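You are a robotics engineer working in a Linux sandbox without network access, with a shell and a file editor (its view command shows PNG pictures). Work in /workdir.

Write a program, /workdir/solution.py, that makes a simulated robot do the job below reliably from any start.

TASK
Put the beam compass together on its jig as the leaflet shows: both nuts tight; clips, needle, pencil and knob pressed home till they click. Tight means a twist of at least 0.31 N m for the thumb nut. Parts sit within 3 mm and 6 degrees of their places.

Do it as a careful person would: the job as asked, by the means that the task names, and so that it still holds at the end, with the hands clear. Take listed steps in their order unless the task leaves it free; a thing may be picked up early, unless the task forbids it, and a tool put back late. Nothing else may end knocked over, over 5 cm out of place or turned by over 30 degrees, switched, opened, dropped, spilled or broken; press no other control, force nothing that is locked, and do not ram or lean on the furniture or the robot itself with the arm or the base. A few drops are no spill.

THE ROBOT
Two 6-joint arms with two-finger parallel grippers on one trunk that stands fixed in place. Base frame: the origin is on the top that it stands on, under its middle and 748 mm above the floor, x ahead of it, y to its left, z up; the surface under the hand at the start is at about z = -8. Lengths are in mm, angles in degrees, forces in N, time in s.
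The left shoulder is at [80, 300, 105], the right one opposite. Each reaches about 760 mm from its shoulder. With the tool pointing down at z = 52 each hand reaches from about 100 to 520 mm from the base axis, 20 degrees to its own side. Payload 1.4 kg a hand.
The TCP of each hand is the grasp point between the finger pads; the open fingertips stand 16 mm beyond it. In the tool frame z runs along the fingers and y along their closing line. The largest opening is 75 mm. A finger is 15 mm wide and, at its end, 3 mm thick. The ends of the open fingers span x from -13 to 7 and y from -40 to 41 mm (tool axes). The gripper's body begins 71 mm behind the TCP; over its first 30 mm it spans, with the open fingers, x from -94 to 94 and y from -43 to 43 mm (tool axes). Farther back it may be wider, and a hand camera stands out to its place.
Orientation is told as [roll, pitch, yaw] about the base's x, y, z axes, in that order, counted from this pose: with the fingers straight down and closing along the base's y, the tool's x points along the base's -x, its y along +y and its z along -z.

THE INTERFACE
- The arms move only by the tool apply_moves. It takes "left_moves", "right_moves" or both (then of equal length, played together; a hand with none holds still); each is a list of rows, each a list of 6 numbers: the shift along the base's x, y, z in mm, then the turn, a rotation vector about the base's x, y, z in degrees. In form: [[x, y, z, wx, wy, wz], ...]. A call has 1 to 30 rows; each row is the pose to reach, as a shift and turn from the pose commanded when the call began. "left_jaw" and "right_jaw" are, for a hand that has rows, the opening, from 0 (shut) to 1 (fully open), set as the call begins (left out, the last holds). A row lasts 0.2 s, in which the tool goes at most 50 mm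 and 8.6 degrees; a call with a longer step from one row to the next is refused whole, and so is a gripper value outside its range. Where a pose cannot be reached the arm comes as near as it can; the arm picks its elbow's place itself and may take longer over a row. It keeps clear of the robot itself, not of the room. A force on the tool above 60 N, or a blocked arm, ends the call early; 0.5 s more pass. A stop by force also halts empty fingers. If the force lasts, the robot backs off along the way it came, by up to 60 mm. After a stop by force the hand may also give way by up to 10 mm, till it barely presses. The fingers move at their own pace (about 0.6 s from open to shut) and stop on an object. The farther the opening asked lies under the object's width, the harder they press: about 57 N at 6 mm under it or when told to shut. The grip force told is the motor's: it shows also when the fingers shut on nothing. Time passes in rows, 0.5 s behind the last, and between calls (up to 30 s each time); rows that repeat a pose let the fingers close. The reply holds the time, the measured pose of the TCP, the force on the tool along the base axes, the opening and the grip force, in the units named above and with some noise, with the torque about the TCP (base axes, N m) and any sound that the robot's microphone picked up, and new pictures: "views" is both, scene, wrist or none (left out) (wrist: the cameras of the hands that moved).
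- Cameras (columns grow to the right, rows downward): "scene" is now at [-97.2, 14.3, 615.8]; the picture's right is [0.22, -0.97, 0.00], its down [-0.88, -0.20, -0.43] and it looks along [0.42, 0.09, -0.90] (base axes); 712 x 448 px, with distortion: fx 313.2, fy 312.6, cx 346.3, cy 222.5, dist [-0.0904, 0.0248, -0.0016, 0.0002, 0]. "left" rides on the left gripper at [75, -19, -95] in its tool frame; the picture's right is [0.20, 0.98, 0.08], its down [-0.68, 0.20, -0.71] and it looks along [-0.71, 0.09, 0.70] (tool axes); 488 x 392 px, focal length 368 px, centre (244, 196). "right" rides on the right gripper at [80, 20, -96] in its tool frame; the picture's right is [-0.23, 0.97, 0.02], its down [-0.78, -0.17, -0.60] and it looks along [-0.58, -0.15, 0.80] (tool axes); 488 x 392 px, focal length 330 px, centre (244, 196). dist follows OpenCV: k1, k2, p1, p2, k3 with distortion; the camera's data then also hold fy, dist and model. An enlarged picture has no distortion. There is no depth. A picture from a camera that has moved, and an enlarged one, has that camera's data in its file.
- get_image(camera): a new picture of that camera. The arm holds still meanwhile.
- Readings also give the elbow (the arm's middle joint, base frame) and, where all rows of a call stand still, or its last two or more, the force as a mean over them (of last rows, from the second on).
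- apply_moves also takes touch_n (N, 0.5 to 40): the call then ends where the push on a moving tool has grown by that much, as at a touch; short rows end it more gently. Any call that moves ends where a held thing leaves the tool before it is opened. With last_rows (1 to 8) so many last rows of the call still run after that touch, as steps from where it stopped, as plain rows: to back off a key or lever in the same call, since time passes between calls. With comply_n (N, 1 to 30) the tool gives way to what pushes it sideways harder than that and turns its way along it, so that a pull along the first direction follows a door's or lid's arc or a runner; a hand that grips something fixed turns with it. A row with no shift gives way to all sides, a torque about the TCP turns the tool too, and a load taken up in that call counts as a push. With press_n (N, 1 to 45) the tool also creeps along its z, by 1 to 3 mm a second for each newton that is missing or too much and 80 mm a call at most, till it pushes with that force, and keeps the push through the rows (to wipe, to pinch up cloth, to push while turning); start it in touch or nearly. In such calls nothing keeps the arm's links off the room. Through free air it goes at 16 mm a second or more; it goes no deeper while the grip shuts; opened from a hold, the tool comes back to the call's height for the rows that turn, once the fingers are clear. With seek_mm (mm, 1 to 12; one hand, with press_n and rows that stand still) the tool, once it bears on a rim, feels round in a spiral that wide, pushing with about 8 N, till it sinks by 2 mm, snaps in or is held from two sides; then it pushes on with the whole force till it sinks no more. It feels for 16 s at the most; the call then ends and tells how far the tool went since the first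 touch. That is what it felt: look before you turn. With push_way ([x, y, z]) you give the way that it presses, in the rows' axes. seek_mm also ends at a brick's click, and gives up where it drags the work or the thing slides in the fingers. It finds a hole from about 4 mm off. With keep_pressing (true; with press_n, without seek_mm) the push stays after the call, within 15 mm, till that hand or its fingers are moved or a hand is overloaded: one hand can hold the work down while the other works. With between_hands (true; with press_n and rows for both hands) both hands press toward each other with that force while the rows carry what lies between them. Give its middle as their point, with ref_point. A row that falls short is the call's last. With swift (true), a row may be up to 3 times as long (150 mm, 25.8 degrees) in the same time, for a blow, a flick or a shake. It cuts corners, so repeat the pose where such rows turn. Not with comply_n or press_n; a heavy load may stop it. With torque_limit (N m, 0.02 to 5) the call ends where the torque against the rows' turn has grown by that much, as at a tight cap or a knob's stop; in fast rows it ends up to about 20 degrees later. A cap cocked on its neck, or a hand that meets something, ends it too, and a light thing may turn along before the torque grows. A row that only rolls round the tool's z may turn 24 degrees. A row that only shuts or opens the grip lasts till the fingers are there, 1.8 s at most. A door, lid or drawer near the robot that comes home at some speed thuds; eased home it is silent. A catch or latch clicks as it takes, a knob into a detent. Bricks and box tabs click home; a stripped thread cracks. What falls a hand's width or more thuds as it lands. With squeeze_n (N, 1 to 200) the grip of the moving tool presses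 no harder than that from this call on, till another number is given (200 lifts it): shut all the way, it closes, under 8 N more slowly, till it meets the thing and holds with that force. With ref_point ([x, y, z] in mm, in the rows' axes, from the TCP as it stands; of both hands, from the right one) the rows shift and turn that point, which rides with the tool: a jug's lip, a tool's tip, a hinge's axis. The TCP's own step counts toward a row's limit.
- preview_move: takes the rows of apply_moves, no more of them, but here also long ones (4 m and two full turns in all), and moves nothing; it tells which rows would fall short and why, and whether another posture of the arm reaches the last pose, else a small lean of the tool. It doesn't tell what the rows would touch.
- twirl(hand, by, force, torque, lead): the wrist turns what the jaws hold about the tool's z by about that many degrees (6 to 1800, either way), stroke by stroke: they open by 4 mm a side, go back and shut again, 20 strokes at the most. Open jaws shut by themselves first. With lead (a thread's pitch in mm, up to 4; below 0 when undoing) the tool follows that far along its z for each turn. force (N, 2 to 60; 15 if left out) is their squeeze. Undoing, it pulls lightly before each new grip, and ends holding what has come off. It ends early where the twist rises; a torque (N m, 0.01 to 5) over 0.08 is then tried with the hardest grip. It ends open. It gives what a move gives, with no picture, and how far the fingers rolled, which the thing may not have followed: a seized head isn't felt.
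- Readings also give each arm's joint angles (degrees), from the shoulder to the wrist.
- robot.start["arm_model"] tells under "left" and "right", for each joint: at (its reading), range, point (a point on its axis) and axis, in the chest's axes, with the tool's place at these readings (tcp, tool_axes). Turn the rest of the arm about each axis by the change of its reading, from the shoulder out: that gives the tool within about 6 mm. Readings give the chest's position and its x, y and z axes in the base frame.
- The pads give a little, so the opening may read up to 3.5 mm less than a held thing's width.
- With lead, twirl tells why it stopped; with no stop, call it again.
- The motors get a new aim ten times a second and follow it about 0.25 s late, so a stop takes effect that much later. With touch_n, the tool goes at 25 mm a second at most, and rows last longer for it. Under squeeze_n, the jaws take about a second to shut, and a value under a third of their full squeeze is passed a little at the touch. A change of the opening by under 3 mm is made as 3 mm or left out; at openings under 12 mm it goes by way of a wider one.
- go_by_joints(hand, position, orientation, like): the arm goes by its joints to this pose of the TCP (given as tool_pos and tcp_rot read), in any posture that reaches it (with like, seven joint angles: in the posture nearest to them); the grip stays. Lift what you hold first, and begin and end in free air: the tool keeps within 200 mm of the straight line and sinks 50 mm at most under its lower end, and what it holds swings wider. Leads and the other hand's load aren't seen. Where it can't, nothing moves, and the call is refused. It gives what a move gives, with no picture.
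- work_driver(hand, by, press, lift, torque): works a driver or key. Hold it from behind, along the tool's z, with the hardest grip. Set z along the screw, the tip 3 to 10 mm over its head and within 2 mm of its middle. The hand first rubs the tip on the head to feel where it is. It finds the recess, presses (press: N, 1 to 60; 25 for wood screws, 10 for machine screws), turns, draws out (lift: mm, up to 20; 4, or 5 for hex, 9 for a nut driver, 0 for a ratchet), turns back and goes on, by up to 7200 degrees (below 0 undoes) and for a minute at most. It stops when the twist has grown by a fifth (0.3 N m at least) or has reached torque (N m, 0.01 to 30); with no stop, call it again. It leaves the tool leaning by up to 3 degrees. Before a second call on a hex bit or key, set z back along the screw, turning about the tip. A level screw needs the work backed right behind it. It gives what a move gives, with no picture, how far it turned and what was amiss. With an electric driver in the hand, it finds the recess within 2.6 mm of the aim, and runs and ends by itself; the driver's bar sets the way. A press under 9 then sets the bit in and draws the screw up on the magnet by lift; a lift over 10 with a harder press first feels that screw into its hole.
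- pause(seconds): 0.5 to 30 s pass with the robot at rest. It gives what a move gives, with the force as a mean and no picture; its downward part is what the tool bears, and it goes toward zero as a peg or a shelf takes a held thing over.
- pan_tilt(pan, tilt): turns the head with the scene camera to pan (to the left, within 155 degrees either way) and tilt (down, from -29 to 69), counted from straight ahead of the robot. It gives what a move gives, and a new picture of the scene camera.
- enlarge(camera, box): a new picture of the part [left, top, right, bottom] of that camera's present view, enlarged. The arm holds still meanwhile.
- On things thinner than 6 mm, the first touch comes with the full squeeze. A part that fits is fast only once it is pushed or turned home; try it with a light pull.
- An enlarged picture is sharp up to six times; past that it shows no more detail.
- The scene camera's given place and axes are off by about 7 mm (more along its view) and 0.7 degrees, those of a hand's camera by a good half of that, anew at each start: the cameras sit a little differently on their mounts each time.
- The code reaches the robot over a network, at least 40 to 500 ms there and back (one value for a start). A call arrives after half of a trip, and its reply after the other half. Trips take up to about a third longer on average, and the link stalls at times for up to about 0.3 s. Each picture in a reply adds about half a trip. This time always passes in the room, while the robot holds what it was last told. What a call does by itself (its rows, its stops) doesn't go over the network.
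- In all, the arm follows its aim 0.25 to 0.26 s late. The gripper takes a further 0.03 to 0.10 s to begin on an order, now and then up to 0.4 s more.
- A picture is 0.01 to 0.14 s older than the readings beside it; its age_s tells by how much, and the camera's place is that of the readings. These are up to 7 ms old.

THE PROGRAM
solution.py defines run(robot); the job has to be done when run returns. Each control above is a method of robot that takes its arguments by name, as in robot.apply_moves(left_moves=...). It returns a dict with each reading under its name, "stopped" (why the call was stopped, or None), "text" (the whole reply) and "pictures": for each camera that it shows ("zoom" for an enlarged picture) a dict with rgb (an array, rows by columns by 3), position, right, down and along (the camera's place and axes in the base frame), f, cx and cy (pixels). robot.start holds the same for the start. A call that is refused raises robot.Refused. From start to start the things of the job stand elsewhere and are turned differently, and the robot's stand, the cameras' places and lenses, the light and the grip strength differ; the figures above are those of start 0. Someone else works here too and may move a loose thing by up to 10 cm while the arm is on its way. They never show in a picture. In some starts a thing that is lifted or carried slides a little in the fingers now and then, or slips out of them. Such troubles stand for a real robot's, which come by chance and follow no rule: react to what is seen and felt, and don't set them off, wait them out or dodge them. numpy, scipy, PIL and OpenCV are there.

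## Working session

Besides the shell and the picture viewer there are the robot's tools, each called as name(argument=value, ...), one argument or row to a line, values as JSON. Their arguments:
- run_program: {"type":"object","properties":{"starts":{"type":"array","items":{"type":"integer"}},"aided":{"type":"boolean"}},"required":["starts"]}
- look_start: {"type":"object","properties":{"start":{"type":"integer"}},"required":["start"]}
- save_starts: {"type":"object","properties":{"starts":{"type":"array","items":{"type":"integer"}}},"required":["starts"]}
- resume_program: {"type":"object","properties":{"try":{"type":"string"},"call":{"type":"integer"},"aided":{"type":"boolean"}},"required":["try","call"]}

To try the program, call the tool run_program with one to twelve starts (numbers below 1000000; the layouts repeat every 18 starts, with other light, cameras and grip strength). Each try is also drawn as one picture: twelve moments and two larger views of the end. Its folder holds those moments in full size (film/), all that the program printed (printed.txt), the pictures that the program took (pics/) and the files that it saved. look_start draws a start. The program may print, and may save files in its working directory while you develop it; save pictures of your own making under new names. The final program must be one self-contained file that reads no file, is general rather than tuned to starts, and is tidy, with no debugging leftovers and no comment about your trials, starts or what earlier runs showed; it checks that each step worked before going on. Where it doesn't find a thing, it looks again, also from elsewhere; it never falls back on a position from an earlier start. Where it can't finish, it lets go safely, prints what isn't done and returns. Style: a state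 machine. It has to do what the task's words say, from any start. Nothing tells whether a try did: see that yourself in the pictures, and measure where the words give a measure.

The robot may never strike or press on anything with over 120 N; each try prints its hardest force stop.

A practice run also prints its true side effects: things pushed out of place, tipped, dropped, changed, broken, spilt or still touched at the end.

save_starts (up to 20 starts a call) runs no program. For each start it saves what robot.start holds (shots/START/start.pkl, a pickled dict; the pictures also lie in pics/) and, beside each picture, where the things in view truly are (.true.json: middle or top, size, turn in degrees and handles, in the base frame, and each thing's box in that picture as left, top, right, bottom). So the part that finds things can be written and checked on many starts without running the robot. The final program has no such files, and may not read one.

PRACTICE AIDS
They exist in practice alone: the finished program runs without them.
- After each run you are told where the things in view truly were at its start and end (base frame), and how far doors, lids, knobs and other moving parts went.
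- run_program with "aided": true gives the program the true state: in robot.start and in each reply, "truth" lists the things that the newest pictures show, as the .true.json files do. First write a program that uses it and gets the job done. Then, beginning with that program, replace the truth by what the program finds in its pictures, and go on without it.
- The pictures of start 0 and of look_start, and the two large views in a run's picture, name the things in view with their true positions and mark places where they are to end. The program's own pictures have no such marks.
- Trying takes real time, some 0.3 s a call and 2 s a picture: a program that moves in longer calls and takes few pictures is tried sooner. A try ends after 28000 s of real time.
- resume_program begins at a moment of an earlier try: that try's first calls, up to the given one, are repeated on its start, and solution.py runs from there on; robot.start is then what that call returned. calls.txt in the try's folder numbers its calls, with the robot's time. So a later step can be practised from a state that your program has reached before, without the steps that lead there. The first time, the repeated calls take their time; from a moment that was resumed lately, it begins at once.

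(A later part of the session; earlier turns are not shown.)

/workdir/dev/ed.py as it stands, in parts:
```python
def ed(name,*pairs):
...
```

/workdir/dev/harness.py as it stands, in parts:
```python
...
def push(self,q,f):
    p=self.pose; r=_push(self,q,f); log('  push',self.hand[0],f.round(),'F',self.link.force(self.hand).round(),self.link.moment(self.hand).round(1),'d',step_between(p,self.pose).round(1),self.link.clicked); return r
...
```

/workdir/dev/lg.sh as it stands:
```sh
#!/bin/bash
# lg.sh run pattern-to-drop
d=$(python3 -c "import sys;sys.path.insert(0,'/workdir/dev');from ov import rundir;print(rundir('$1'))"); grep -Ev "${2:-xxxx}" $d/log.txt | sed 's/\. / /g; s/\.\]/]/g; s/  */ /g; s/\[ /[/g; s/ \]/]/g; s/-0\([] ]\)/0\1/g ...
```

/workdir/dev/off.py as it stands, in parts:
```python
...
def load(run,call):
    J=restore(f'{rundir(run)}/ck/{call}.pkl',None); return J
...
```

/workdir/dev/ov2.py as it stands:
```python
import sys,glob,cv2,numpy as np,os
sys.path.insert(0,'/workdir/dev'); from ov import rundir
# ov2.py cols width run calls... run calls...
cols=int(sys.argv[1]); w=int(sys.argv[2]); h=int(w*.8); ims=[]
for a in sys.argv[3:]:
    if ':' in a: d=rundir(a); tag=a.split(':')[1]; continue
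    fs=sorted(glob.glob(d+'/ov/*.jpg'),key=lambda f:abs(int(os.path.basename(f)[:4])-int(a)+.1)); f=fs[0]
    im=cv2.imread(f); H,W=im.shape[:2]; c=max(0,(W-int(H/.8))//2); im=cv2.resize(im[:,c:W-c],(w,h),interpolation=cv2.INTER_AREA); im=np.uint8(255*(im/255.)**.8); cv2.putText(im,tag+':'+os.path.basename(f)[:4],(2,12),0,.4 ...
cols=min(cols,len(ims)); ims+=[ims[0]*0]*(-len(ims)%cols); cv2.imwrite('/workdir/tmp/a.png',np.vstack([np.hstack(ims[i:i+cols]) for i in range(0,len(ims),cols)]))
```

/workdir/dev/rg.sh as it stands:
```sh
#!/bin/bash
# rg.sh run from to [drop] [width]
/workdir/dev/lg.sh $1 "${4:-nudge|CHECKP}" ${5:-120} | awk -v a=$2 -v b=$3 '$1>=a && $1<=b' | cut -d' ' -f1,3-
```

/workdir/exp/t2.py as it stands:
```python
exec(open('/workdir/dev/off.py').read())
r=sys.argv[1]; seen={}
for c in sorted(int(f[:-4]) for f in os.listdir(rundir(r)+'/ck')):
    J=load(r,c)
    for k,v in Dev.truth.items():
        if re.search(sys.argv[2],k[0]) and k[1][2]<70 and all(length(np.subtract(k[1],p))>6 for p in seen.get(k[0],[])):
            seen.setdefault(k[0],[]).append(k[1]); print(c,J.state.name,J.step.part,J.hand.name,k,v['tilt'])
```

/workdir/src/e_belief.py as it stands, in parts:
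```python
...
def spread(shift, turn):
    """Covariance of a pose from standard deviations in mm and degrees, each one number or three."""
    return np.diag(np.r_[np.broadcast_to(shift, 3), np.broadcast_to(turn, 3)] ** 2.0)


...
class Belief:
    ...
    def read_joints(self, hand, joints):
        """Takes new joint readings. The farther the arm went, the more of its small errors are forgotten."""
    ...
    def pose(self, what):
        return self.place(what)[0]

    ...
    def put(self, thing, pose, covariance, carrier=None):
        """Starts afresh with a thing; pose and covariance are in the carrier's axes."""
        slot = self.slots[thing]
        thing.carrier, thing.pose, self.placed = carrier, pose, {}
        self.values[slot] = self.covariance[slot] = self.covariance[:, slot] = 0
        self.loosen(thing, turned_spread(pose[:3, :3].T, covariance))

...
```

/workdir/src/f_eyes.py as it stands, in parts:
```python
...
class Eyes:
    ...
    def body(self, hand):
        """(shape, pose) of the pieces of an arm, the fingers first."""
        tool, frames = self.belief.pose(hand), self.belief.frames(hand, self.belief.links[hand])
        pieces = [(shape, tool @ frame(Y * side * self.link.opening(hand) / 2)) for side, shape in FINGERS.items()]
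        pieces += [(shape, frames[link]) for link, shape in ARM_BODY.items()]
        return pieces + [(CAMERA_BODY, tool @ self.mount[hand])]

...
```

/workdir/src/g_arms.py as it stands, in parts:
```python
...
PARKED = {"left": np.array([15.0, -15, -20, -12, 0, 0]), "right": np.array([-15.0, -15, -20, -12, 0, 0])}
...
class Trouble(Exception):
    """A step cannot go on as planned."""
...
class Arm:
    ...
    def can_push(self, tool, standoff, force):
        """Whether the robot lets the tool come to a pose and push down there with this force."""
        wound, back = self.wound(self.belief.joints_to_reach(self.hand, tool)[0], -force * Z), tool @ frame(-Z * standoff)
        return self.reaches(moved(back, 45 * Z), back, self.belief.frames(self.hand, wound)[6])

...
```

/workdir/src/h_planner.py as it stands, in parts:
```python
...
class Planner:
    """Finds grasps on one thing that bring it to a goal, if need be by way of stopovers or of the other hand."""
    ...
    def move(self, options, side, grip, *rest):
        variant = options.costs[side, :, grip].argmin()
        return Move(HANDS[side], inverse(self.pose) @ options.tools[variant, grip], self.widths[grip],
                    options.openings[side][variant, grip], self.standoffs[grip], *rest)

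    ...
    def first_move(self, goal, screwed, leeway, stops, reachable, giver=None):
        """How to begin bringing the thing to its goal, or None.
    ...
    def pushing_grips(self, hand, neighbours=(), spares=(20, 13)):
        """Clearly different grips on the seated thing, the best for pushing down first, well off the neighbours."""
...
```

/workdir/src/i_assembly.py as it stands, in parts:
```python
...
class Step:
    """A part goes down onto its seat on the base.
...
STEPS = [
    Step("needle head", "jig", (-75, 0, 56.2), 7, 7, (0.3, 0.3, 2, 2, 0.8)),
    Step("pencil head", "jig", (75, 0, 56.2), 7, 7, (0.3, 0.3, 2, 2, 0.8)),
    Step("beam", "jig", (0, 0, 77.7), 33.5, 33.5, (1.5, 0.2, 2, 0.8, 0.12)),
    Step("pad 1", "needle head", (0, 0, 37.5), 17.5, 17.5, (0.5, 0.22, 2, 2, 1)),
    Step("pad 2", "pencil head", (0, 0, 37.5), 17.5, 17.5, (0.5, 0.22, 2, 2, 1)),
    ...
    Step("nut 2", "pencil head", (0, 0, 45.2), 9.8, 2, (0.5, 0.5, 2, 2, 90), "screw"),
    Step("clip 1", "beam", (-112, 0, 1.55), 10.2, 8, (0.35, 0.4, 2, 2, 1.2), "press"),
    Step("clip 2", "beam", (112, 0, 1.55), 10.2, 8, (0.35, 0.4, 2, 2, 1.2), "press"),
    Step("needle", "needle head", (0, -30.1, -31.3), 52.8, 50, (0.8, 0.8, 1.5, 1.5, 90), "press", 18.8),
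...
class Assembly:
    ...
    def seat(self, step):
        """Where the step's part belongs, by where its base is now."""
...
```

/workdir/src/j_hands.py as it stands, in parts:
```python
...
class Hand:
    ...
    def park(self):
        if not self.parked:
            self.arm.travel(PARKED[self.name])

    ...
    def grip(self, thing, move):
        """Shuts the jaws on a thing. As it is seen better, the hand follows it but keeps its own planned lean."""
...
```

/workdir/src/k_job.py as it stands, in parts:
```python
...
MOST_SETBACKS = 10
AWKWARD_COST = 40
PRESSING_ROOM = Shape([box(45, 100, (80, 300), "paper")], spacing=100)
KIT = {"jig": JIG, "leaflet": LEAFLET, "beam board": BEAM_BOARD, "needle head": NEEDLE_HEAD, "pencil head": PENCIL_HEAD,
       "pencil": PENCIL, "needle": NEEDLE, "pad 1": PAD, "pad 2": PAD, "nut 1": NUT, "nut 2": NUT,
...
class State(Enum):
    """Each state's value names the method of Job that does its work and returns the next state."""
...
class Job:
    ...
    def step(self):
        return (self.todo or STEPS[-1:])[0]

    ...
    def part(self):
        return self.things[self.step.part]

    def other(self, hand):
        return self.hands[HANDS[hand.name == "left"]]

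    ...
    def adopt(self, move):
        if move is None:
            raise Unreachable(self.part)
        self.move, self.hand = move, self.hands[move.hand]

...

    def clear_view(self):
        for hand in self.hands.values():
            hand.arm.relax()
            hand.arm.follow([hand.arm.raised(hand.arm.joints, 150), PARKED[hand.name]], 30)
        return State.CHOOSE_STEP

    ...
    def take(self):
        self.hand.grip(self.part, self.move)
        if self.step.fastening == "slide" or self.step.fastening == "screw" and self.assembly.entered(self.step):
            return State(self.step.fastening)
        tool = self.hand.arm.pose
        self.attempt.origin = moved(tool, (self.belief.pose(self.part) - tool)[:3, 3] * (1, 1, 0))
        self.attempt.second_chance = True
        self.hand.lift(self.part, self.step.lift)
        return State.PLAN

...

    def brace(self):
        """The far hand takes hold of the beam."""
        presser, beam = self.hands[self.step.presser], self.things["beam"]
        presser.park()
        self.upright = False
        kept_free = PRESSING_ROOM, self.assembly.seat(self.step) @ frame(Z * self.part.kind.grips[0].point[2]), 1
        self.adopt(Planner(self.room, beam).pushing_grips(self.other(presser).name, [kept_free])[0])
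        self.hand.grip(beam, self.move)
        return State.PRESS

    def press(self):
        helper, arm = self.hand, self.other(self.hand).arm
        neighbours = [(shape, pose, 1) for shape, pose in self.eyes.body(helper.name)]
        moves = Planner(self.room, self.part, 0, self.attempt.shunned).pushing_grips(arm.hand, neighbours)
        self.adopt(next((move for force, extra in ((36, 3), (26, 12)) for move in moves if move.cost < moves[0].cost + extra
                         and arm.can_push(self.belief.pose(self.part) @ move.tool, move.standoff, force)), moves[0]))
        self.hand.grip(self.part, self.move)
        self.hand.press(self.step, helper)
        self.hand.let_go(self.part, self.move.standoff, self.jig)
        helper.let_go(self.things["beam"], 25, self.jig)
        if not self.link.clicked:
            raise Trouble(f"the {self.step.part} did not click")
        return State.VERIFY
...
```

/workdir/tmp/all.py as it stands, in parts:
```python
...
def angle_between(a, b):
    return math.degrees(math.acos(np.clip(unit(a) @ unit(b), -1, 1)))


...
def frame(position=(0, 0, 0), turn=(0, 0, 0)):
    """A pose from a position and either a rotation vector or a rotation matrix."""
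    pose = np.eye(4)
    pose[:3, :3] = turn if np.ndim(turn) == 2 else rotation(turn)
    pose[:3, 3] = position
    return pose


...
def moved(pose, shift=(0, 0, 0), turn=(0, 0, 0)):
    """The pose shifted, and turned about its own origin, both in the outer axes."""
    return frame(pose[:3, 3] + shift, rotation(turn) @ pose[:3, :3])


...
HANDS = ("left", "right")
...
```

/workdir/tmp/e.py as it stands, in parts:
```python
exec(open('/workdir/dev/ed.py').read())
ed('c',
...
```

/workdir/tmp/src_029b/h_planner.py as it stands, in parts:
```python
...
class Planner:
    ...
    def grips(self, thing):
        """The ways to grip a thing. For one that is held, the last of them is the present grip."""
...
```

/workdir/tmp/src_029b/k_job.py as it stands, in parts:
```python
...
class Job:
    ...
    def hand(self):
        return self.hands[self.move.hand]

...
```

```bash
cd /workdir && for d in runs/047_*; do echo -n "${d#runs/047_start}: "; awk '/CHECKPOINT brace/{b=1} /CHECKPOINT press/{p=1} /PLAN/{ if(b){for(i=1;i<=NF;i++) if($i=="cost") printf "b%s ", $(i+1); b=0} else if(p){for(i=1;i<=NF;i++) if($i=="cost") printf "p%s@%s | ", $(i+1), f; p=0}} /push/{ if($0 ~ /\[ *-?0\. +-?0\. +-?0\.\]/){} else {s=$0; sub(/\].*/,"",s); n=split(s,a," "); f=a[n]}}' $d/log.txt; echo; done; dev/rg.sh 047:163 677 760 'nudge|see |miss| aim' 150 | head -30
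```

```text
162: b4.9 p3.4@-33. | b2.4 p2.0@-36. | b9.3 p3.5@-18. | b10.5 p7.9@-15. | b12.8 p1.8@-21. | 
163: b13.6 p2.5@-15. | b4.3 p3.5@-17. | b13.7 p4.2@-30. | b13.3 p10.4@-12. | b25.6 p0.2@-30. | 
167: b6.6 p3.7@-21. | b6.7 p3.0@-15. | b7.4 p6.9@-12. | b15.0 p7.2@-18. | b11.9 p2.2@-15. | 
169: b7.1 p2.7@-15. | b8.5 p2.0@-12. | b13.8 p4.9@-30. | b16.2 p15.7@-15. | b11.3 p11.0@-18. | 
171: b0.9 b1.0 b0.9 
172: b7.3 p2.1@-9. | b7.4 p1.4@-21. | b13.7 p5.1@-15. | b17.4 p8.5@-12. | b13.3 p2.1@-15. | 
174: b7.3 p1.7@-15. | b6.9 p2.0@-15. | b11.9 p5.6@-18. | b16.7 p4.7@-15. | b14.1 p2.6@-21. | 
176: b7.6 p1.4@-39. | 
177: b5.1 p2.3@-33. | b2.1 p2.7@-36. | b6.6 p5.2@-24. | b9.1 p5.6@-15. | b13.4 p1.7@-18. | 
179: b4.9 p1.3@-15. | b6.6 p2.3@-18. | b6.1 p5.5@-9. | b14.2 p5.0@-30. | b10.1 p2.0@-15. | 
677 VERIFY clip 1 [-0.3 -0.3 1.4 -0.4 -1.4 0.1]
677 CHECKPOINT brace clip 1 cpu 66
701 PLAN clip 1 right insert cost 13.6 open 26 lean 36/0 cpu 1.3
701 CHECKPOINT press clip 1 cpu 67
714 push r [2 6 -13] F [2 2 17] [-0.6 0.3 0] d [-1.7 0.9 -3.3 -0.2 0.3 0.1] False
715 push l [0 0 -6] F [-2 0 3] [-0.1 0 0] d [0.6 1.9 -1.9 0.6 -0.1 -0.1] False
716 push r [2 7 -15] F [1 -1 14] [-0.5 0.2 0] d [-0.3 0.4 -0.5 0 0 0] False
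717 push l [0 0 -9] F [1 0 8] [-0.2 0.1 0] d [0.3 0.4 -0.7 0.1 -0.1 0] False
718 push r [2 8 -16] F [2 0 19] [-0.6 0.3 0] d [0.3 0.5 -0.2 0.1 -0.1 0] False
719 push l [0 0 -12] F [0 1 11] [-0.2 0.1 0] d [0.3 0.4 -0.8 0.1 0 0] False
720 CALL apply_moves {'swift': False} heard: snap
720 push r [2 9 -18] F [0 -4 18] [-0.5 0.3 0] d [-0.2 0.4 -0.7 0 0 0] True
721 push l [0 0 -15] F [1 0 15] [-0.2 0.1 0] d [-0.1 0.5 -1.4 0.2 0 0] True
722 push l [0 0 0] F [-1 0 3] [0.1 0 0] d [-0.7 -1.3 2.2 -0.4 0.1 0.1] True
723 push r [0 0 0] F [-3 -7 0] [0.1 0 0] d [0.3 0.4 4 0.4 -0.3 0] True
727 PLAN clip 1 left insert cost 2.5 open 36 lean 16/0 cpu 0.5
729 VERIFY clip 1 [-0.4 -0.1 -0.2 -0.4 -0.5 -0.3]
729 CHECKPOINT choose_step clip 2 cpu 68
733 tipped [0.1 0 0.1 -1.2 -0.3 0]
734 tipped [0.2 -0.5 0.8 -1 -0.4 0]
734 CHECKPOINT choose_step clip 2 cpu 68
744 exam right clip 2 0.9 [401 51 1] up [-1 -0.1 0.1]
744 exam settle clip 2 [0 0.4 -1.5]
744 PLAN clip 2 right insert cost 18.6 open 36 lean 28/60 cpu 6.0
748 PLAN clip 2 right insert cost 14.0 open 36 lean 28/60 cpu 2.1
748 CHECKPOINT take clip 2 cpu 77
```

```bash
cd /workdir && python3 - <<'E'
exec(open('/workdir/dev/ed.py').read())
ed('k',('    def brace(self):','        self.hand.grip(self.part, self.move)\n        self.hand.press'),'''    def brace(self):
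        """The far hand takes hold of the beam or, where that is out of easy reach, of the clip on its own side."""
        presser, holds = self.hands[self.step.presser], {}
        presser.park()
        self.upright = False
        kept_free = PRESSING_ROOM, self.assembly.seat(self.step) @ frame(Z * self.part.kind.grips[0].point[2]), 1
        clips = [step.part for step in STEPS if step.base == "beam" and step.presser != presser.name and step not in self.todo]
        for name in ("beam", *clips):
            with contextlib.suppress(Trouble):
                holds[name] = self.pushing_move(self.other(presser).arm, self.things[name], [kept_free])
        if not holds:
            raise Trouble("no hand can hold the beam")
        name = min(holds, key=lambda each: holds[each].cost + CLIP_HOLD_COST * (each in clips))
        self.adopt(holds[name])
        self.hand.grip(self.things[name], self.move)
        return State.PRESS

    def press(self):
        helper = self.hand
        neighbours = [(shape, pose, 1) for shape, pose in self.eyes.body(helper.name)]
        self.adopt(self.pushing_move(self.other(helper).arm, self.part, neighbours))
''','''    def clear_view(self):''','''    def pushing_move(self, arm, thing, neighbours):
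        """A good grip for pushing a seated thing down, by choice one in which the robot allows a hard push."""
        moves = Planner(self.room, thing, 0, self.attempt.shunned).pushing_grips(arm.hand, neighbours)
        return next((move for force, extra in ((36, 3), (26, 12)) for move in moves if move.cost < moves[0].cost + extra
                     and arm.can_push(self.belief.pose(thing) @ move.tool, move.standoff, force)), moves[0])

    def clear_view(self):''','AWKWARD_COST = 40\n','AWKWARD_COST = 40\nCLIP_HOLD_COST = 15\n')
ed('i','''Step("clip 1", "beam", (-112,''','''Step("clip 1", "beam", (112,''','''Step("clip 2", "beam", (112,''','''Step("clip 2", "beam", (-112,''')
E
cat dev/ed.py; grep -n "def press" -A14 src/k_job.py
```

```text
def ed(name,*pairs):
    import glob
    p=glob.glob(f'/workdir/src/{name}_*.py')[0] if len(name)==1 else '/workdir/'+name; s=open(p).read()
    for a,b in zip(pairs[::2],pairs[1::2]):
        if isinstance(a,tuple):
            i=s.index(a[0]); j=s.index(a[1],i) if a[1] else len(s); s=s[:i]+b+s[j:]
        else:
            assert a in s,(name,a); s=s.replace(a,b)
    open(p,'w').write(s)
329:    def press(self):
330-        helper = self.hand
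331-        neighbours = [(shape, pose, 1) for shape, pose in self.eyes.body(helper.name)]
332-        self.adopt(self.pushing_move(self.other(helper).arm, self.part, neighbours))
333-        self.hand.grip(self.part, self.move)
334-        self.hand.press(self.step, helper)
335-        self.hand.let_go(self.part, self.move.standoff, self.jig)
336-        helper.let_go(self.things["beam"], 25, self.jig)
337-        if not self.link.clicked:
338-            raise Trouble(f"the {self.step.part} did not click")
339-        return State.VERIFY
340-
341-    def verify(self):
342-        """A pressed part is home once it has clicked; any other has to be seen on its seat."""
343-        step = self.step
```

```bash
cd /workdir && dev/lg.sh 047:176 'nudge|see |miss|exam| wind| aim| dip|push|tipped|CHECKPOINT (carry|insert|take)' 160 | awk '$1>=640' | cut -d' ' -f1,3- | head -70
```

```text
650 CALL apply_moves {'swift': False, 'squeeze_n': 20, 'torque_limit': 0.2} stopped in row 15 (right hand): the torque grew by the amount asked; the comma
665 VERIFY nut 2 [0.2 -0.3 0.5 -0.5 -1 0]
665 CHECKPOINT choose_step clip 1 cpu 75
673 PLAN clip 1 right set_down cost 41.2 open 42 lean 23/22 cpu 11.3
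677 PLAN clip 1 right set_down cost 41.2 open 42 lean 90/22 cpu 8.3
677 CHECKPOINT choose_step needle cpu 95
685 PLAN needle right slide cost 13.0 open 31 lean 7/7 cpu 0.3
687 PLAN needle right slide cost 12.9 open 31 lean 7/7 cpu 0.1
702 CHECKPOINT choose_step clip 1 cpu 96
721 PLAN clip 1 right set_down cost 63.3 open 39 lean 45/45 cpu 8.7
721 TROUBLE plan no hand can bring the clip 1 to its place
721 CHECKPOINT recover clip 1 cpu 111
726 CHECKPOINT choose_step clip 1 cpu 111
728 CHECKPOINT choose_step clip 1 cpu 111
762 PLAN clip 1 right set_down cost 60.5 open 39 lean 45/45 cpu 8.0
762 TROUBLE plan no hand can bring the clip 1 to its place
762 CHECKPOINT recover clip 1 cpu 129
767 CHECKPOINT choose_step clip 1 cpu 129
770 CHECKPOINT choose_step clip 1 cpu 129
841 TROUBLE approach the clip 1 is not where it was
841 CHECKPOINT recover clip 1 cpu 149
843 CHECKPOINT choose_step clip 1 cpu 149
846 CHECKPOINT choose_step clip 1 cpu 149
916 TROUBLE approach the clip 1 is not where it was
916 CHECKPOINT recover clip 1 cpu 172
918 CHECKPOINT choose_step clip 1 cpu 172
921 CHECKPOINT choose_step clip 1 cpu 172
1017 TROUBLE approach the clip 1 is not where it was
1017 CHECKPOINT recover clip 1 cpu 202
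1019 CHECKPOINT choose_step clip 1 cpu 202
1022 CHECKPOINT choose_step clip 1 cpu 202
1125 PLAN clip 1 right set_down cost 8.2 open 33 lean 27/8 cpu 9.6
1127 PLAN clip 1 right set_down cost 10.7 open 37 lean 21/23 cpu 4.9
1148 TROUBLE take the clip 1 is not where it should be
1148 CHECKPOINT recover clip 1 cpu 243
1153 CHECKPOINT choose_step clip 1 cpu 244
1155 CHECKPOINT choose_step clip 1 cpu 244
1251 PLAN clip 1 right set_down cost 24.3 open 39 lean 45/30 cpu 10.2
1253 PLAN clip 1 right set_down cost 25.0 open 35 lean 41/37 cpu 8.3
1275 PLAN clip 1 right set_down cost 12.5 open 0 lean 42/37 cpu 1.1
1278 CHECKPOINT set_down clip 1 cpu 293
1285 CHECKPOINT choose_step clip 1 cpu 293
1299 PLAN clip 1 left insert cost 1.5 open 35 lean 15/15 cpu 1.1
1301 PLAN clip 1 left insert cost 1.4 open 35 lean 15/15 cpu 0.2
1313 PLAN clip 1 left insert cost 0.9 open 0 lean 15/18 cpu 0.0
1324 INSERT clip 1 [-0.4 -0.4 1.4 -2.6 2.2 0.4]
1326 PLACE clip 1 [-0.4 -0.4 1.4 -2.6 2.2 0.4]
1328 VERIFY clip 1 [0.1 0 1.4 -0.2 0 -0.3]
1328 CHECKPOINT brace clip 1 cpu 296
1338 PLAN clip 1 right insert cost 7.6 open 26 lean 30/0 cpu 0.7
1338 CHECKPOINT press clip 1 cpu 297
1372 CALL apply_moves {'swift': False} heard: snap
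1378 PLAN clip 1 left insert cost 1.4 open 35 lean 23/0 cpu 0.7
1380 VERIFY clip 1 [-0.5 0 -0.1 0.3 1.4 0]
1380 CHECKPOINT choose_step needle cpu 298
1384 CHECKPOINT choose_step needle cpu 298
1392 PLAN needle right slide cost 14.5 open 24 lean 8/8 cpu 0.2
1394 PLAN needle right slide cost 12.7 open 31 lean 8/8 cpu 0.1
1408 CHECKPOINT choose_step clip 2 cpu 299
1426 PLAN clip 2 right set_down cost 56.9 open 35 lean 45/45 cpu 6.2
1426 PLAN clip 2 right set_down cost 56.9 open 35 lean 135/45 cpu 1.2
1426 CHECKPOINT choose_step needle cpu 310
1434 PLAN needle right slide cost 9.9 open 31 lean 8/8 cpu 0.2
1436 PLAN needle right slide cost 9.3 open 31 lean 8/8 cpu 0.1
1451 CHECKPOINT choose_step clip 2 cpu 311
1454 TROUBLE approach the clip 2 is not where it was
1454 CHECKPOINT recover clip 2 cpu 312
1456 CHECKPOINT choose_step clip 2 cpu 312
1458 CHECKPOINT choose_step clip 2 cpu 312
1480 TROUBLE approach the clip 2 is not where it was
```

View /workdir/runs/047_start176/film.png

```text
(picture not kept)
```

```bash
cd /workdir && cat exp/t3.py | head -20; python3 exp/t2.py 047:176 'clip|beam board' | head -50
```

```text
exec(open('/workdir/dev/off.py').read())
r,rx,a,b=sys.argv[1:5]; c=max(int(f[:-4]) for f in os.listdir(rundir(r)+'/ck')); J=load(r,c)
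print('scale',J.belief.scale,'jig yaw',np.degrees(np.arctan2(*J.belief.pose(J.jig)[1::-1,0])).round(1))
for t in sorted(Dev.truth.values(),key=lambda t:t['call']):
    if re.search(rx,t['name']) and int(a)<=t['call']<=int(b): print(t['call'],t['name'][:14],t.get('centre'),t.get('size'),t.get('turn_deg',t.get('turn')))
4 CHOOSE_STEP needle head left ('end clip', (142.0, -195.0, 12.0)) 90
4 CHOOSE_STEP needle head left ('end clip', (319.0, -163.0, 12.0)) 90
4 CHOOSE_STEP needle head left ('beam board', (263.0, -219.0, 27.0)) 0
702 CHOOSE_STEP clip 1 right ('end clip', (170.0, -194.0, 12.0)) 90
702 CHOOSE_STEP clip 1 right ('end clip', (347.0, -161.0, 12.0)) 90
702 CHOOSE_STEP clip 1 right ('beam board', (292.0, -217.0, 27.0)) 0
702 CHOOSE_STEP clip 1 right ('end clip', (203.0, -193.0, 12.0)) 90
702 CHOOSE_STEP clip 1 right ('end clip', (380.0, -158.0, 12.0)) 90
702 CHOOSE_STEP clip 1 right ('beam board', (326.0, -215.0, 27.0)) 0
702 CHOOSE_STEP clip 1 right ('end clip', (173.0, -251.0, 6.0)) 180
702 CHOOSE_STEP clip 1 right ('end clip', (374.0, -159.0, 12.0)) 90
702 CHOOSE_STEP clip 1 right ('beam board', (320.0, -217.0, 27.0)) 0
1275 CARRY clip 1 right ('end clip', (373.0, -161.0, 30.0)) 92
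1278 SET_DOWN clip 1 right ('end clip', (127.0, 33.0, 50.0)) 14
1285 CHOOSE_STEP clip 1 right ('end clip', (136.0, 29.0, 9.0)) 16
1313 CARRY clip 1 left ('end clip', (135.0, 27.0, 25.0)) 0
1408 CHOOSE_STEP clip 2 right ('end clip', (136.0, -250.0, 6.0)) 180
1408 CHOOSE_STEP clip 2 right ('beam board', (274.0, -217.0, 27.0)) 0
1408 CHOOSE_STEP clip 2 right ('end clip', (124.0, -253.0, 6.0)) 180
1451 CHOOSE_STEP clip 2 right ('beam board', (301.0, -218.0, 27.0)) 0
1451 CHOOSE_STEP clip 2 right ('beam board', (332.0, -216.0, 27.0)) 0
```

```bash
cd /workdir && python3 exp/t3.py 047:176 'clip|beam board' 690 780; dev/rg.sh 047:176 696 726 'nudge|CHECKP' 130; ls runs/047_start176/ov | awk -F. '$1>=696 && $1<=722' | tr '\n' ' '
```

```text
scale 0.9270769237493068 jig yaw -90.8
697 end clip [142.0, -195.0, 12.0] [13.0, 15.0, 19.0] None
697 beam board [263.0, -219.0, 27.0] [140.0, 265.0, 60.0] None
697 end clip [318.0, -163.0, 12.0] [13.0, 15.0, 19.0] None
698 end clip [170.0, -194.0, 12.0] [13.0, 15.0, 19.0] None
698 end clip [347.0, -161.0, 12.0] [13.0, 15.0, 19.0] None
698 beam board [292.0, -217.0, 27.0] [140.0, 265.0, 60.0] None
699 end clip [203.0, -193.0, 12.0] [13.0, 15.0, 19.0] None
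699 end clip [380.0, -158.0, 12.0] [13.0, 15.0, 19.0] None
699 beam board [326.0, -215.0, 27.0] [140.0, 265.0, 60.0] None
702 see scene beam board True [0.82 e0.86 b0.86 c0.95 sh0.85 su7] d 19.3mm 1.8deg
703 see scene jig True [0.86 e0.90 b0.92 c0.91 sh0.63 su0] d 0.0mm 0.0deg
704 see scene clip 1 False [0.02 e0.04 b0.12 c0.00 sh0.97 su1] [0.02 e0.04 b0.12 c0.00 sh0.97 su0] d 0.0mm 0.0deg
710 exam scene clip 1 0.73 [175 -251 4] up [0 0 -1]
711 exam scene clip 1 0 [252 -204 8] up [0 1 0]
712 exam scene clip 1 0 [249 -103 19] up [0 1 0]
713 exam scene clip 1 0.13 [187 -161 9] up [0.4 0.9 0.1]
714 exam scene clip 1 0 [237 -55 26] up [0 0.9 0.5]
714 see scene clip 1 True [0.73 e0.75 b0.76 c0.95 sh1.00 su0] d 0.4mm 0.0deg
720 see right beam board True [0.89 e0.90 b0.90 c1.00 sh0.29 su3] d 2.2mm 0.4deg
720 see right pencil None d 0.0mm 0.0deg
720 see right needle True [0.83 e0.85 b0.85 c0.97 sh0.84 su1] d 2.2mm 1.0deg
721 exam right clip 1 0.81 [176 -251 3] up [0 0 -1]
721 see right clip 1 True [0.81 e0.81 b0.82 c0.97 sh1.00 su0] d 0.0mm 0.0deg
721 exam settle clip 1 [-0.1 0 -0.3]
721 PLAN clip 1 right set_down cost 63.3 open 39 lean 45/45 cpu 8.7
721 TROUBLE plan no hand can bring the clip 1 to its place
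0702.jpg 0703.jpg 0704.jpg 0714.jpg 0720.jpg 0721.jpg 
```

```bash
cd /workdir && python3 exp/t2.py 047:174 'clip|beam board' | grep -v "INSERT\|PRESS\|BRACE" | head -22; echo; python3 exp/t2.py 047:167 'nut|head board' | grep -v "INSERT\|PRESS\|BRACE" | head -7;  echo; python3 exp/t2.py 047:162 'clip|beam board' | grep -v "INSERT\|PRESS\|BRACE" | head -34
```

```text
4 CHOOSE_STEP needle head left ('end clip', (359.0, -37.0, 3.0)) 90
4 CHOOSE_STEP needle head left ('end clip', (391.0, -153.0, 12.0)) 90
4 CHOOSE_STEP needle head left ('beam board', (330.0, -170.0, 27.0)) 0
730 CARRY clip 1 right ('end clip', (390.0, -154.0, 31.0)) 90
732 SET_DOWN clip 1 right ('end clip', (363.0, 163.0, 62.0)) 23
739 CHOOSE_STEP clip 1 right ('end clip', (363.0, 163.0, 21.0)) 26
739 CHOOSE_STEP clip 1 right ('end clip', (362.0, 162.0, 14.0)) 26
739 CHOOSE_STEP clip 1 right ('end clip', (363.0, 160.0, 6.0)) 0
768 CARRY clip 1 left ('end clip', (361.0, 160.0, 26.0)) 0
851 CARRY clip 2 right ('end clip', (359.0, -37.0, 22.0)) 90
854 SET_DOWN clip 2 right ('end clip', (358.0, 166.0, 49.0)) 15
865 CHOOSE_STEP clip 2 right ('end clip', (360.0, 169.0, 14.0)) 16
865 CHOOSE_STEP clip 2 right ('end clip', (358.0, 168.0, 8.0)) 16
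884 RECOVER clip 2 left ('end clip', (415.0, 208.0, 6.0)) 0
920 CARRY clip 2 left ('end clip', (414.0, 208.0, 25.0)) 0

4 CHOOSE_STEP needle head left ('thumb nut', (330.0, 266.0, 6.0)) 0
4 CHOOSE_STEP needle head left ('thumb nut', (424.0, 111.0, 6.0)) 0
4 CHOOSE_STEP needle head left ('head board', (357.0, 197.0, -1.0)) 0
425 RECOVER nut 1 left ('thumb nut', (310.0, 202.0, 6.0)) 0
458 CARRY nut 1 left ('thumb nut', (309.0, 202.0, 24.0)) 0
580 CARRY nut 2 left ('thumb nut', (424.0, 111.0, 25.0)) 0

4 CHOOSE_STEP needle head left ('end clip', (209.0, -158.0, 9.0)) 90
4 CHOOSE_STEP needle head left ('end clip', (280.0, -139.0, 9.0)) 90
4 CHOOSE_STEP needle head left ('beam board', (355.0, -204.0, 27.0)) 0
200 CHOOSE_STEP needle head right ('end clip', (117.0, -188.0, 2.0)) 85
200 CHOOSE_STEP needle head right ('beam board', (335.0, -207.0, 27.0)) 0
708 CARRY clip 1 left ('end clip', (113.0, -187.0, 20.0)) 90
711 SET_DOWN clip 1 left ('end clip', (278.0, 182.0, 65.0)) 90
718 CHOOSE_STEP clip 1 left ('end clip', (278.0, 183.0, 29.0)) 90
718 CHOOSE_STEP clip 1 left ('end clip', (275.0, 182.0, 23.0)) 90
1016 CARRY clip 1 left ('end clip', (279.0, 187.0, 23.0)) 90
1016 CARRY clip 1 left ('end clip', (279.0, 186.0, 43.0)) 90
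1127 CARRY clip 2 right ('end clip', (274.0, -142.0, 9.0)) 90
1127 CARRY clip 2 right ('end clip', (274.0, -144.0, 28.0)) 90
```

```bash
cd /workdir && python3 exp/t3.py 047:162 'clip|beam board|compass needle|holder pencil' 185 204; dev/rg.sh 047:162 186 201 'nudge|CHECKP' 130; python3 exp/t3.py 047:176 'compass needle' 694 704;  grep -E "^ *(69[5-9]|70[01]) " runs/047_start176/calls.txt | cut -c1-200
```

```text
scale 1.046433608634675 jig yaw -91.3
185 holder pencil [234.0, -204.0, 103.0] [13.0, 13.0, 125.0] None
188 holder pencil [234.0, -204.0, 106.0] [13.0, 13.0, 125.0] None
190 compass needle [232.0, -153.0, 62.0] [13.0, 13.0, 114.0] None
190 holder pencil [231.0, -205.0, 107.0] [13.0, 13.0, 125.0] None
192 holder pencil [231.0, -205.0, 103.0] [13.0, 13.0, 125.0] None
194 holder pencil [233.0, -205.0, 96.0] [13.0, 13.0, 125.0] None
196 end clip [209.0, -158.0, 9.0] [15.0, 17.0, 21.0] None
196 end clip [280.0, -139.0, 9.0] [15.0, 17.0, 21.0] None
196 beam board [355.0, -204.0, 27.0] [157.0, 299.0, 68.0] None
196 compass needle [233.0, -153.0, 62.0] [13.0, 13.0, 114.0] None
196 holder pencil [231.0, -205.0, 69.0] [13.0, 13.0, 125.0] None
197 end clip [117.0, -188.0, 2.0] [15.0, 17.0, 21.0] None
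197 compass needle [210.0, -160.0, 63.0] [13.0, 13.0, 114.0] None
186 dip -4.5 -3.0 [0.5 -0.6 -0.8]
187 see scene jig None d 0.0mm 0.0deg
187 see scene beam board True [0.59 e0.70 b0.75 c0.61 sh0.28 su1] [0.62 e0.74 b0.80 c0.60 sh0.29 su2] d 0.1mm 0.0deg
187 see scene pencil True [0.77 e0.83 b0.92 c0.80 sh0.36 su1] d 0.3mm 0.3deg
188 see right jig True [0.91 e0.91 b0.91 c1.00 sh0.09 su0] d 0.1mm 0.0deg
188 see right beam board True [0.86 e0.87 b0.87 c1.00 sh0.59 su1] d 0.2mm 0.0deg
188 see right pencil True [0.85 e0.86 b0.86 c0.97 sh0.67 su0] d 0.1mm 0.1deg
188 miss [-0.28 -1.38 -1.06 3.21 1.88 0.02] F [0.5 -0.6 -0.8]
190 see right jig True [0.92 e0.92 b0.92 c1.00 sh0.09 su0] d 0.2mm 0.1deg
190 see right beam board True [0.84 e0.85 b0.85 c0.99 sh0.57 su1] d 0.3mm 0.1deg
190 see right pencil True [0.85 e0.86 b0.87 c0.97 sh0.68 su0] d 0.1mm 0.1deg
190 miss [0.08 0.02 0.3 0.45 0.04 0.02] F [1.4 0.1 1.2]
190 aim 2 0.4
191 dip 12.4 4.2 [-1.9 -1.1 7.7]
192 see right jig True [0.92 e0.92 b0.92 c1.00 sh0.07 su0] d 0.4mm 0.1deg
192 see right beam board True [0.87 e0.87 b0.87 c1.00 sh0.57 su0] d 0.1mm 0.0deg
192 see right pencil True [0.83 e0.85 b0.85 c0.96 sh0.66 su0] d 0.2mm 0.1deg
193 dip 10.4 7.1 [-0.6 1.2 2]
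194 see right jig True [0.98 e0.98 b0.98 c1.00 sh0.05 su0] d 0.3mm 0.0deg
194 see right beam board True [0.85 e0.86 b0.86 c0.98 sh0.57 su1] d 0.3mm 0.1deg
194 see right pencil True [0.82 e0.82 b0.83 c0.98 sh0.57 su0] d 0.2mm 0.1deg
194 INSERT pencil [0.2 -0.8 28.3 -3.4 -1.5 0]
196 see right jig None d 0.0mm 0.0deg
196 see right beam board True [0.82 e0.83 b0.84 c0.96 sh0.49 su1] d 0.3mm 0.1deg
196 see right pencil True [0.87 e0.87 b0.87 c1.00 sh0.46 su1] d 0.6mm 0.3deg
199 see right pencil False [0.10 e0.11 b0.14 c0.65 sh0.70 su0] [0.43 e0.64 b0.64 c0.81 sh0.95 su55] d 0.0mm 0.0deg
200 see right pencil True [0.44 e0.64 b0.64 c0.81 sh0.96 su50] [0.52 e0.64 b0.64 c0.81 sh0.96 su25] d 21.1mm 2.8deg
201 see scene jig True [0.81 e0.85 b0.87 c0.89 sh1.00 su1] d 0.2mm 0.0deg
scale 0.9270769237493068 jig yaw -90.8
695 compass needle [153.0, -224.0, 58.0] [11.0, 11.0, 101.0] None
696 compass needle [153.0, -224.0, 59.0] [11.0, 11.0, 101.0] None
697 compass needle [153.0, -224.0, 61.0] [11.0, 11.0, 101.0] None
698 compass needle [183.0, -223.0, 63.0] [11.0, 11.0, 101.0] None
699 compass needle [218.0, -222.0, 64.0] [11.0, 11.0, 101.0] None
695 1142.9 s enlarge
696 1144.5 s apply_moves
697 1146.2 s apply_moves
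698 1150.6 s apply_moves
699 1154.9 s apply_moves
700 1156.2 s apply_moves
701 1159.6 s apply_moves
```

```bash
cd /workdir && for r in 047:172 047:167 046:149 047:176 047:169 047:171 047:174 047:177; do echo "== $r"; python3 exp/t3.py $r 'beam board' 0 2000 | tail -n +2 | awk '{printf "%s:%s%s%s ", $1,$4,$5,$6}' | sed 's/\.0//g'; echo; dev/lg.sh $r 'nudge|see|miss|exam|aim|dip' | grep -E "INSERT (needle|pencil) \[|slide" | cut -d' ' -f1,3- | cut -c1-60 | tr '\n' ';' | cut -c1-420; echo; done
```

```text
== 047:172
105:[375,-203,20] 167:[374,-204,20] 750:[374,-203,20] 751:[408,-199,20] 990:[432,-195,20] 991:[384,-201,20] 1125:[387,-199,20] 1126:[388,-199,20] 1218:[388,-197,20] 1379:[387,-198,20] 
126 INSERT pencil [-0.1 -0.1 22.6 -3.1 -1 0];167 INSERT needle [0.2 0.1 23.2 -1.7 -1.2 0];738 PLAN pencil right slide cost 0.5 open 31 lean 8/8 cpu 0.;740 PLAN pencil right slide cost 0.5 open 31 lean 8/8 cpu 0.;976 PLAN pencil right slide cost 0.4 open 31 lean 8/8 cpu 0.;978 PLAN pencil right slide cost 0.4 open 31 lean 8/8 cpu 0.;1145 INSERT needle [-0.3 -0.2 24.1 -1.5 1.8 0];1239 INSERT pencil [0.2 -0.2 22.6 -1.1 

== 047:167
122:[365,-314,22] 915:[364,-313,22] 917:[365,-313,22] 918:[375,-313,22] 1160:[359,-305,22] 1332:[359,-306,22] 
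142 INSERT pencil [-0.1 -1.1 24.7 -2.6 0.1 0];1096 INSERT needle [0.4 0 25.6 -1.1 -1.5 0];1180 INSERT pencil [0.3 0.2 23.7 -2.1 -1.6 0];

== 046:149
129:[317,-262,22] 174:[317,-261,22] 925:[313,-264,22] 926:[312,-264,22] 927:[343,-275,22] 928:[363,-283,22] 1142:[361,-285,22] 1535:[320,-265,22] 
912 PLAN needle right slide cost 1.9 open 32 lean 8/8 cpu 0.;914 PLAN needle right slide cost 1.8 open 32 lean 8/8 cpu 0.;1128 PLAN needle right slide cost 1.9 open 32 lean 7/7 cpu 0;1130 PLAN needle right slide cost 1.8 open 32 lean 7/7 cpu 0;1183 INSERT needle [0.2 -0.4 27 -0.6 -1.4 0];1270 INSERT pencil [0.1 0.2 27.8 -0.5 -1.9 0];

== 047:176
697:[263,-219,27] 698:[292,-217,27] 699:[326,-215,27] 1402:[320,-217,27] 1404:[320,-216,27] 1405:[274,-217,27] 1444:[270,-221,27] 1446:[271,-221,27] 1447:[301,-218,27] 1448:[332,-215,27] 1722:[332,-216,27] 
156 INSERT needle [-0.7 -0.3 23.5 0.1 1.5 0];685 PLAN needle right slide cost 13.0 open 31 lean 7/7 cpu 0;687 PLAN needle right slide cost 12.9 open 31 lean 7/7 cpu 0;1392 PLAN needle right slide cost 14.5 open 24 lean 8/8 cpu ;1394 PLAN needle right slide cost 12.7 open 31 lean 8/8 cpu ;1434 PLAN needle right slide cost 9.9 open 31 lean 8/8 cpu 0;1436 PLAN needle right slide cost 9.3 open 31 lean 8/8 cpu 0;

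== 047:169
1131:[442,-366,26] 1450:[441,-366,26] 
165 INSERT needle [-0.3 -1.3 23.3 -2.8 0.7 0];1153 INSERT needle [0 -0.4 21.8 -1.7 -1.1 0];1253 INSERT pencil [0 -0.2 24.7 -3.2 0 0];

== 047:171
355:[322,47,26] 827:[323,51,26] 932:[317,48,26] 
133 INSERT needle [-0.3 -0.5 21.8 -2.4 2.1 0];

== 047:174
1249:[330,-170,27] 
164 INSERT needle [0.3 0 24.1 -2.5 -1.6 0];1022 INSERT needle [-0.2 -0.3 25.7 -1.6 1.7 0];1107 INSERT pencil [0.2 0 26.5 -0.4 -1.3 0];

== 047:177
708:[327,-263,33] 768:[327,-264,33] 770:[328,-264,33] 1347:[328,-263,33] 
1063 INSERT needle [0.5 -0.8 21.9 -0.8 -2.1 0];1155 INSERT pencil [0.3 0 28.1 -1.5 -1.8 0];
```

```bash
cd /workdir && cat > exp/u1.py <<'E'
exec(open('/workdir/dev/off.py').read())
J=load('047:176',721); t=J.part
for h in HANDS: J.belief.read_joints(h,PARKED[h])
print(J.belief.pose(t).round(2))
for dx in (0,40,40):
    for n in('beam board','needle','pencil','clip 2'):
        o=J.things[n]; J.belief.put(o,moved(J.belief.pose(o),X*dx),spread(1,1))
    for lee in (2,5):
        m=Planner(J.room,t,J.step.lift,[]).first_move(J.assembly.seat(J.step),False,lee,0,lambda *a:True)
        print(dx,lee,m and (m.hand,m.ending,round(m.cost,1),round(angle_between((J.belief.pose(t)@m.tool)[:3,2],-Z))))
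E
python3 exp/u1.py; dev/lg.sh 047:162 'nudge|see |miss|exam| wind| dip|push|tipped|CHECKPOINT' 160 | awk '$1>=680 && $1<=1030' | cut -d' ' -f1,3-
```

```text
[[   0.95    0.3     0.01  175.23]
 [   0.3    -0.95   -0.   -251.16]
 [   0.01    0.01   -1.     12.64]
 [   0.      0.      0.      1.  ]]
0 2 None
0 5 None
40 2 None
40 5 None
40 2 None
40 5 ('left', 'set_down', np.float64(73.0), 45)
688 PLAN clip 1 left set_down cost 44.0 open 41 lean 45/45 cpu 4.5
690 PLAN clip 1 left set_down cost 43.5 open 41 lean 45/45 cpu 3.0
698 aim 2 0.9
704 aim 3 0.5
708 PLAN clip 1 left set_down cost 28.5 open 0 lean 46/45 cpu 2.0
714 aim 1 0.5
729 PLAN clip 1 left insert cost 16.6 open 37 lean 53/37 cpu 6.6
733 PLAN clip 1 left insert cost 15.2 open 37 lean 53/37 cpu 2.6
756 aim 8 5.7
756 TROUBLE take the left hand does not get into place
783 PLAN clip 1 left insert cost 15.6 open 37 lean 140/37 cpu 6.6
785 PLAN clip 1 left set_down cost 49.3 open 37 lean 56/30 cpu 6.0
791 TROUBLE take the clip 1 is not where it should be
815 PLAN clip 1 left insert cost 15.5 open 37 lean 53/37 cpu 6.2
819 PLAN clip 1 left insert cost 15.5 open 37 lean 53/37 cpu 2.8
842 aim 8 6.4
842 TROUBLE take the left hand does not get into place
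867 PLAN clip 1 left insert cost 15.6 open 37 lean 53/37 cpu 6.1
871 PLAN clip 1 left insert cost 15.5 open 37 lean 53/37 cpu 3.0
891 aim 8 5.2
891 TROUBLE take the left hand does not get into place
908 PLAN clip 1 left insert cost 14.9 open 37 lean 53/37 cpu 1.2
912 PLAN clip 1 left insert cost 16.7 open 37 lean 53/37 cpu 3.2
928 aim 6 3.1
928 TROUBLE take the left hand does not get into place
955 PLAN clip 1 left insert cost 16.2 open 41 lean 53/37 cpu 5.5
959 PLAN clip 1 left insert cost 16.4 open 37 lean 53/37 cpu 3.0
980 aim 8 4.1
980 TROUBLE take the left hand does not get into place
1000 PLAN clip 1 left insert cost 19.7 open 41 lean 53/37 cpu 5.7
1004 PLAN clip 1 left insert cost 18.2 open 41 lean 52/37 cpu 3.1
1010 aim 1 0.4
1012 aim 1 0.8
1016 PLAN clip 1 left insert cost 5.7 open 0 lean 52/38 cpu 0.0
1026 aim 2 0.8
1028 INSERT clip 1 [0.2 -0.3 3.8 -2.6 0.1 -0.2]
```

```bash
cd /workdir && dev/rg.sh 047:162 733 757 'CHECKP|exam' 135 | head -48; python3 dev/ov2.py 3 400 047:162 733 741 756; 
```

```text
733 PLAN clip 1 left insert cost 15.2 open 37 lean 53/37 cpu 2.6
736 see left jig True [0.80 e0.83 b0.85 c0.90 sh0.35 su0] d 0.3mm 0.0deg
736 see left needle head True [0.75 e0.75 b0.75 c0.99 sh0.50 su1] d 0.1mm 0.2deg
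736 see left pad 1 None [0.32 e0.46 b0.51 c0.27 sh0.22 su1] [0.38 e0.55 b0.62 c0.26 sh0.22 su1] d 0.0mm 0.0deg
736 see left nut 1 True [0.77 e0.80 b0.80 c0.93 sh0.12 su1] d 0.3mm 0.1deg
736 see left beam True [0.74 e0.75 b0.75 c1.00 sh0.36 su1] d 0.1mm 0.1deg
736 see left head board True [0.98 e0.98 b0.98 c1.00 sh0.49 su0] d 0.7mm 0.1deg
737 see left clip 1 True [0.78 e0.79 b0.79 c0.98 sh0.86 su1] d 0.3mm 0.2deg
739 see left clip 1 True [0.59 e0.64 b0.72 c0.81 sh0.85 su2] [0.75 e0.78 b0.78 c0.99 sh0.84 su5] d 2.2mm 5.1deg
739 miss [2.59 -1.74 0.57 -3.77 0.31 -2.25] F [-2.3 -1.5 0.9]
741 see left clip 1 True [0.43 e0.56 b0.59 c0.89 sh0.98 su4] [0.70 e0.85 b0.85 c0.99 sh0.99 su9] d 2.8mm 5.3deg
741 miss [-1.94 -0.77 0.34 -3.88 0.2 -2.33] F [0.4 -0.3 -1.7]
743 see left clip 1 True [0.43 e0.59 b0.65 c0.83 sh0.96 su2] [0.70 e0.82 b0.82 c0.97 sh0.99 su1] d 1.8mm 3.8deg
743 miss [-1.67 -0.91 0.96 -4.24 0.27 -2.07] F [1.7 3.9 -1.6]
745 see left clip 1 True [0.38 e0.52 b0.52 c0.83 sh0.96 su4] [0.61 e0.73 b0.73 c1.00 sh0.97 su2] d 3.7mm 4.6deg
745 miss [-0.65 0.97 1.9 -4.65 0.12 -3.05] F [1.3 2.3 -2.1]
747 see left clip 1 False [0.27 e0.44 b0.45 c0.81 sh0.95 su6] [0.51 e0.63 b0.63 c0.99 sh1.00 su2] d 0.0mm 0.0deg
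748 see left clip 1 True [0.53 e0.64 b0.64 c1.00 sh0.99 su2] [0.54 e0.64 b0.64 c0.97 sh0.99 su2] d 3.7mm 4.1deg
748 miss [-3.52 0.42 1.98 -3.73 -0.08 -3.15] F [0.2 5.7 -1.6]
750 see left clip 1 True [0.23 e0.45 b0.45 c0.78 sh0.90 su16] [0.65 e0.77 b0.77 c1.00 sh0.79 su6] d 5.4mm 5.2deg
750 miss [-0.69 2.96 3.95 -5.02 0.78 -2.9] F [1.2 0.8 0]
752 see left clip 1 False [0.31 e0.44 b0.44 c0.92 sh0.78 su16] [0.58 e0.72 b0.72 c1.00 sh0.77 su5] d 0.0mm 0.0deg
753 see left clip 1 True [0.47 e0.56 b0.56 c1.00 sh0.78 su2] [0.67 e0.75 b0.75 c0.98 sh0.77 su4] d 7.8mm 9.2deg
753 miss [-2.34 3.93 3.87 -8.38 0.13 -5.7] F [-0.9 0.8 -1.3]
755 see left clip 1 False [0.34 e0.60 b0.60 c0.98 sh0.77 su16] [0.44 e0.66 b0.66 c0.99 sh0.77 su1] d 0.0mm 0.0deg
756 see left clip 1 True [0.50 e0.69 b0.69 c0.99 sh0.74 su17] [0.64 e0.74 b0.74 c1.00 sh0.67 su12] d 14.3mm 8.4deg
756 miss [-3.75 9.5 7.46 -8.6 0.53 -5.65] F [-0.7 1.7 -0.1]
756 aim 8 5.7
756 TROUBLE take the left hand does not get into place
```

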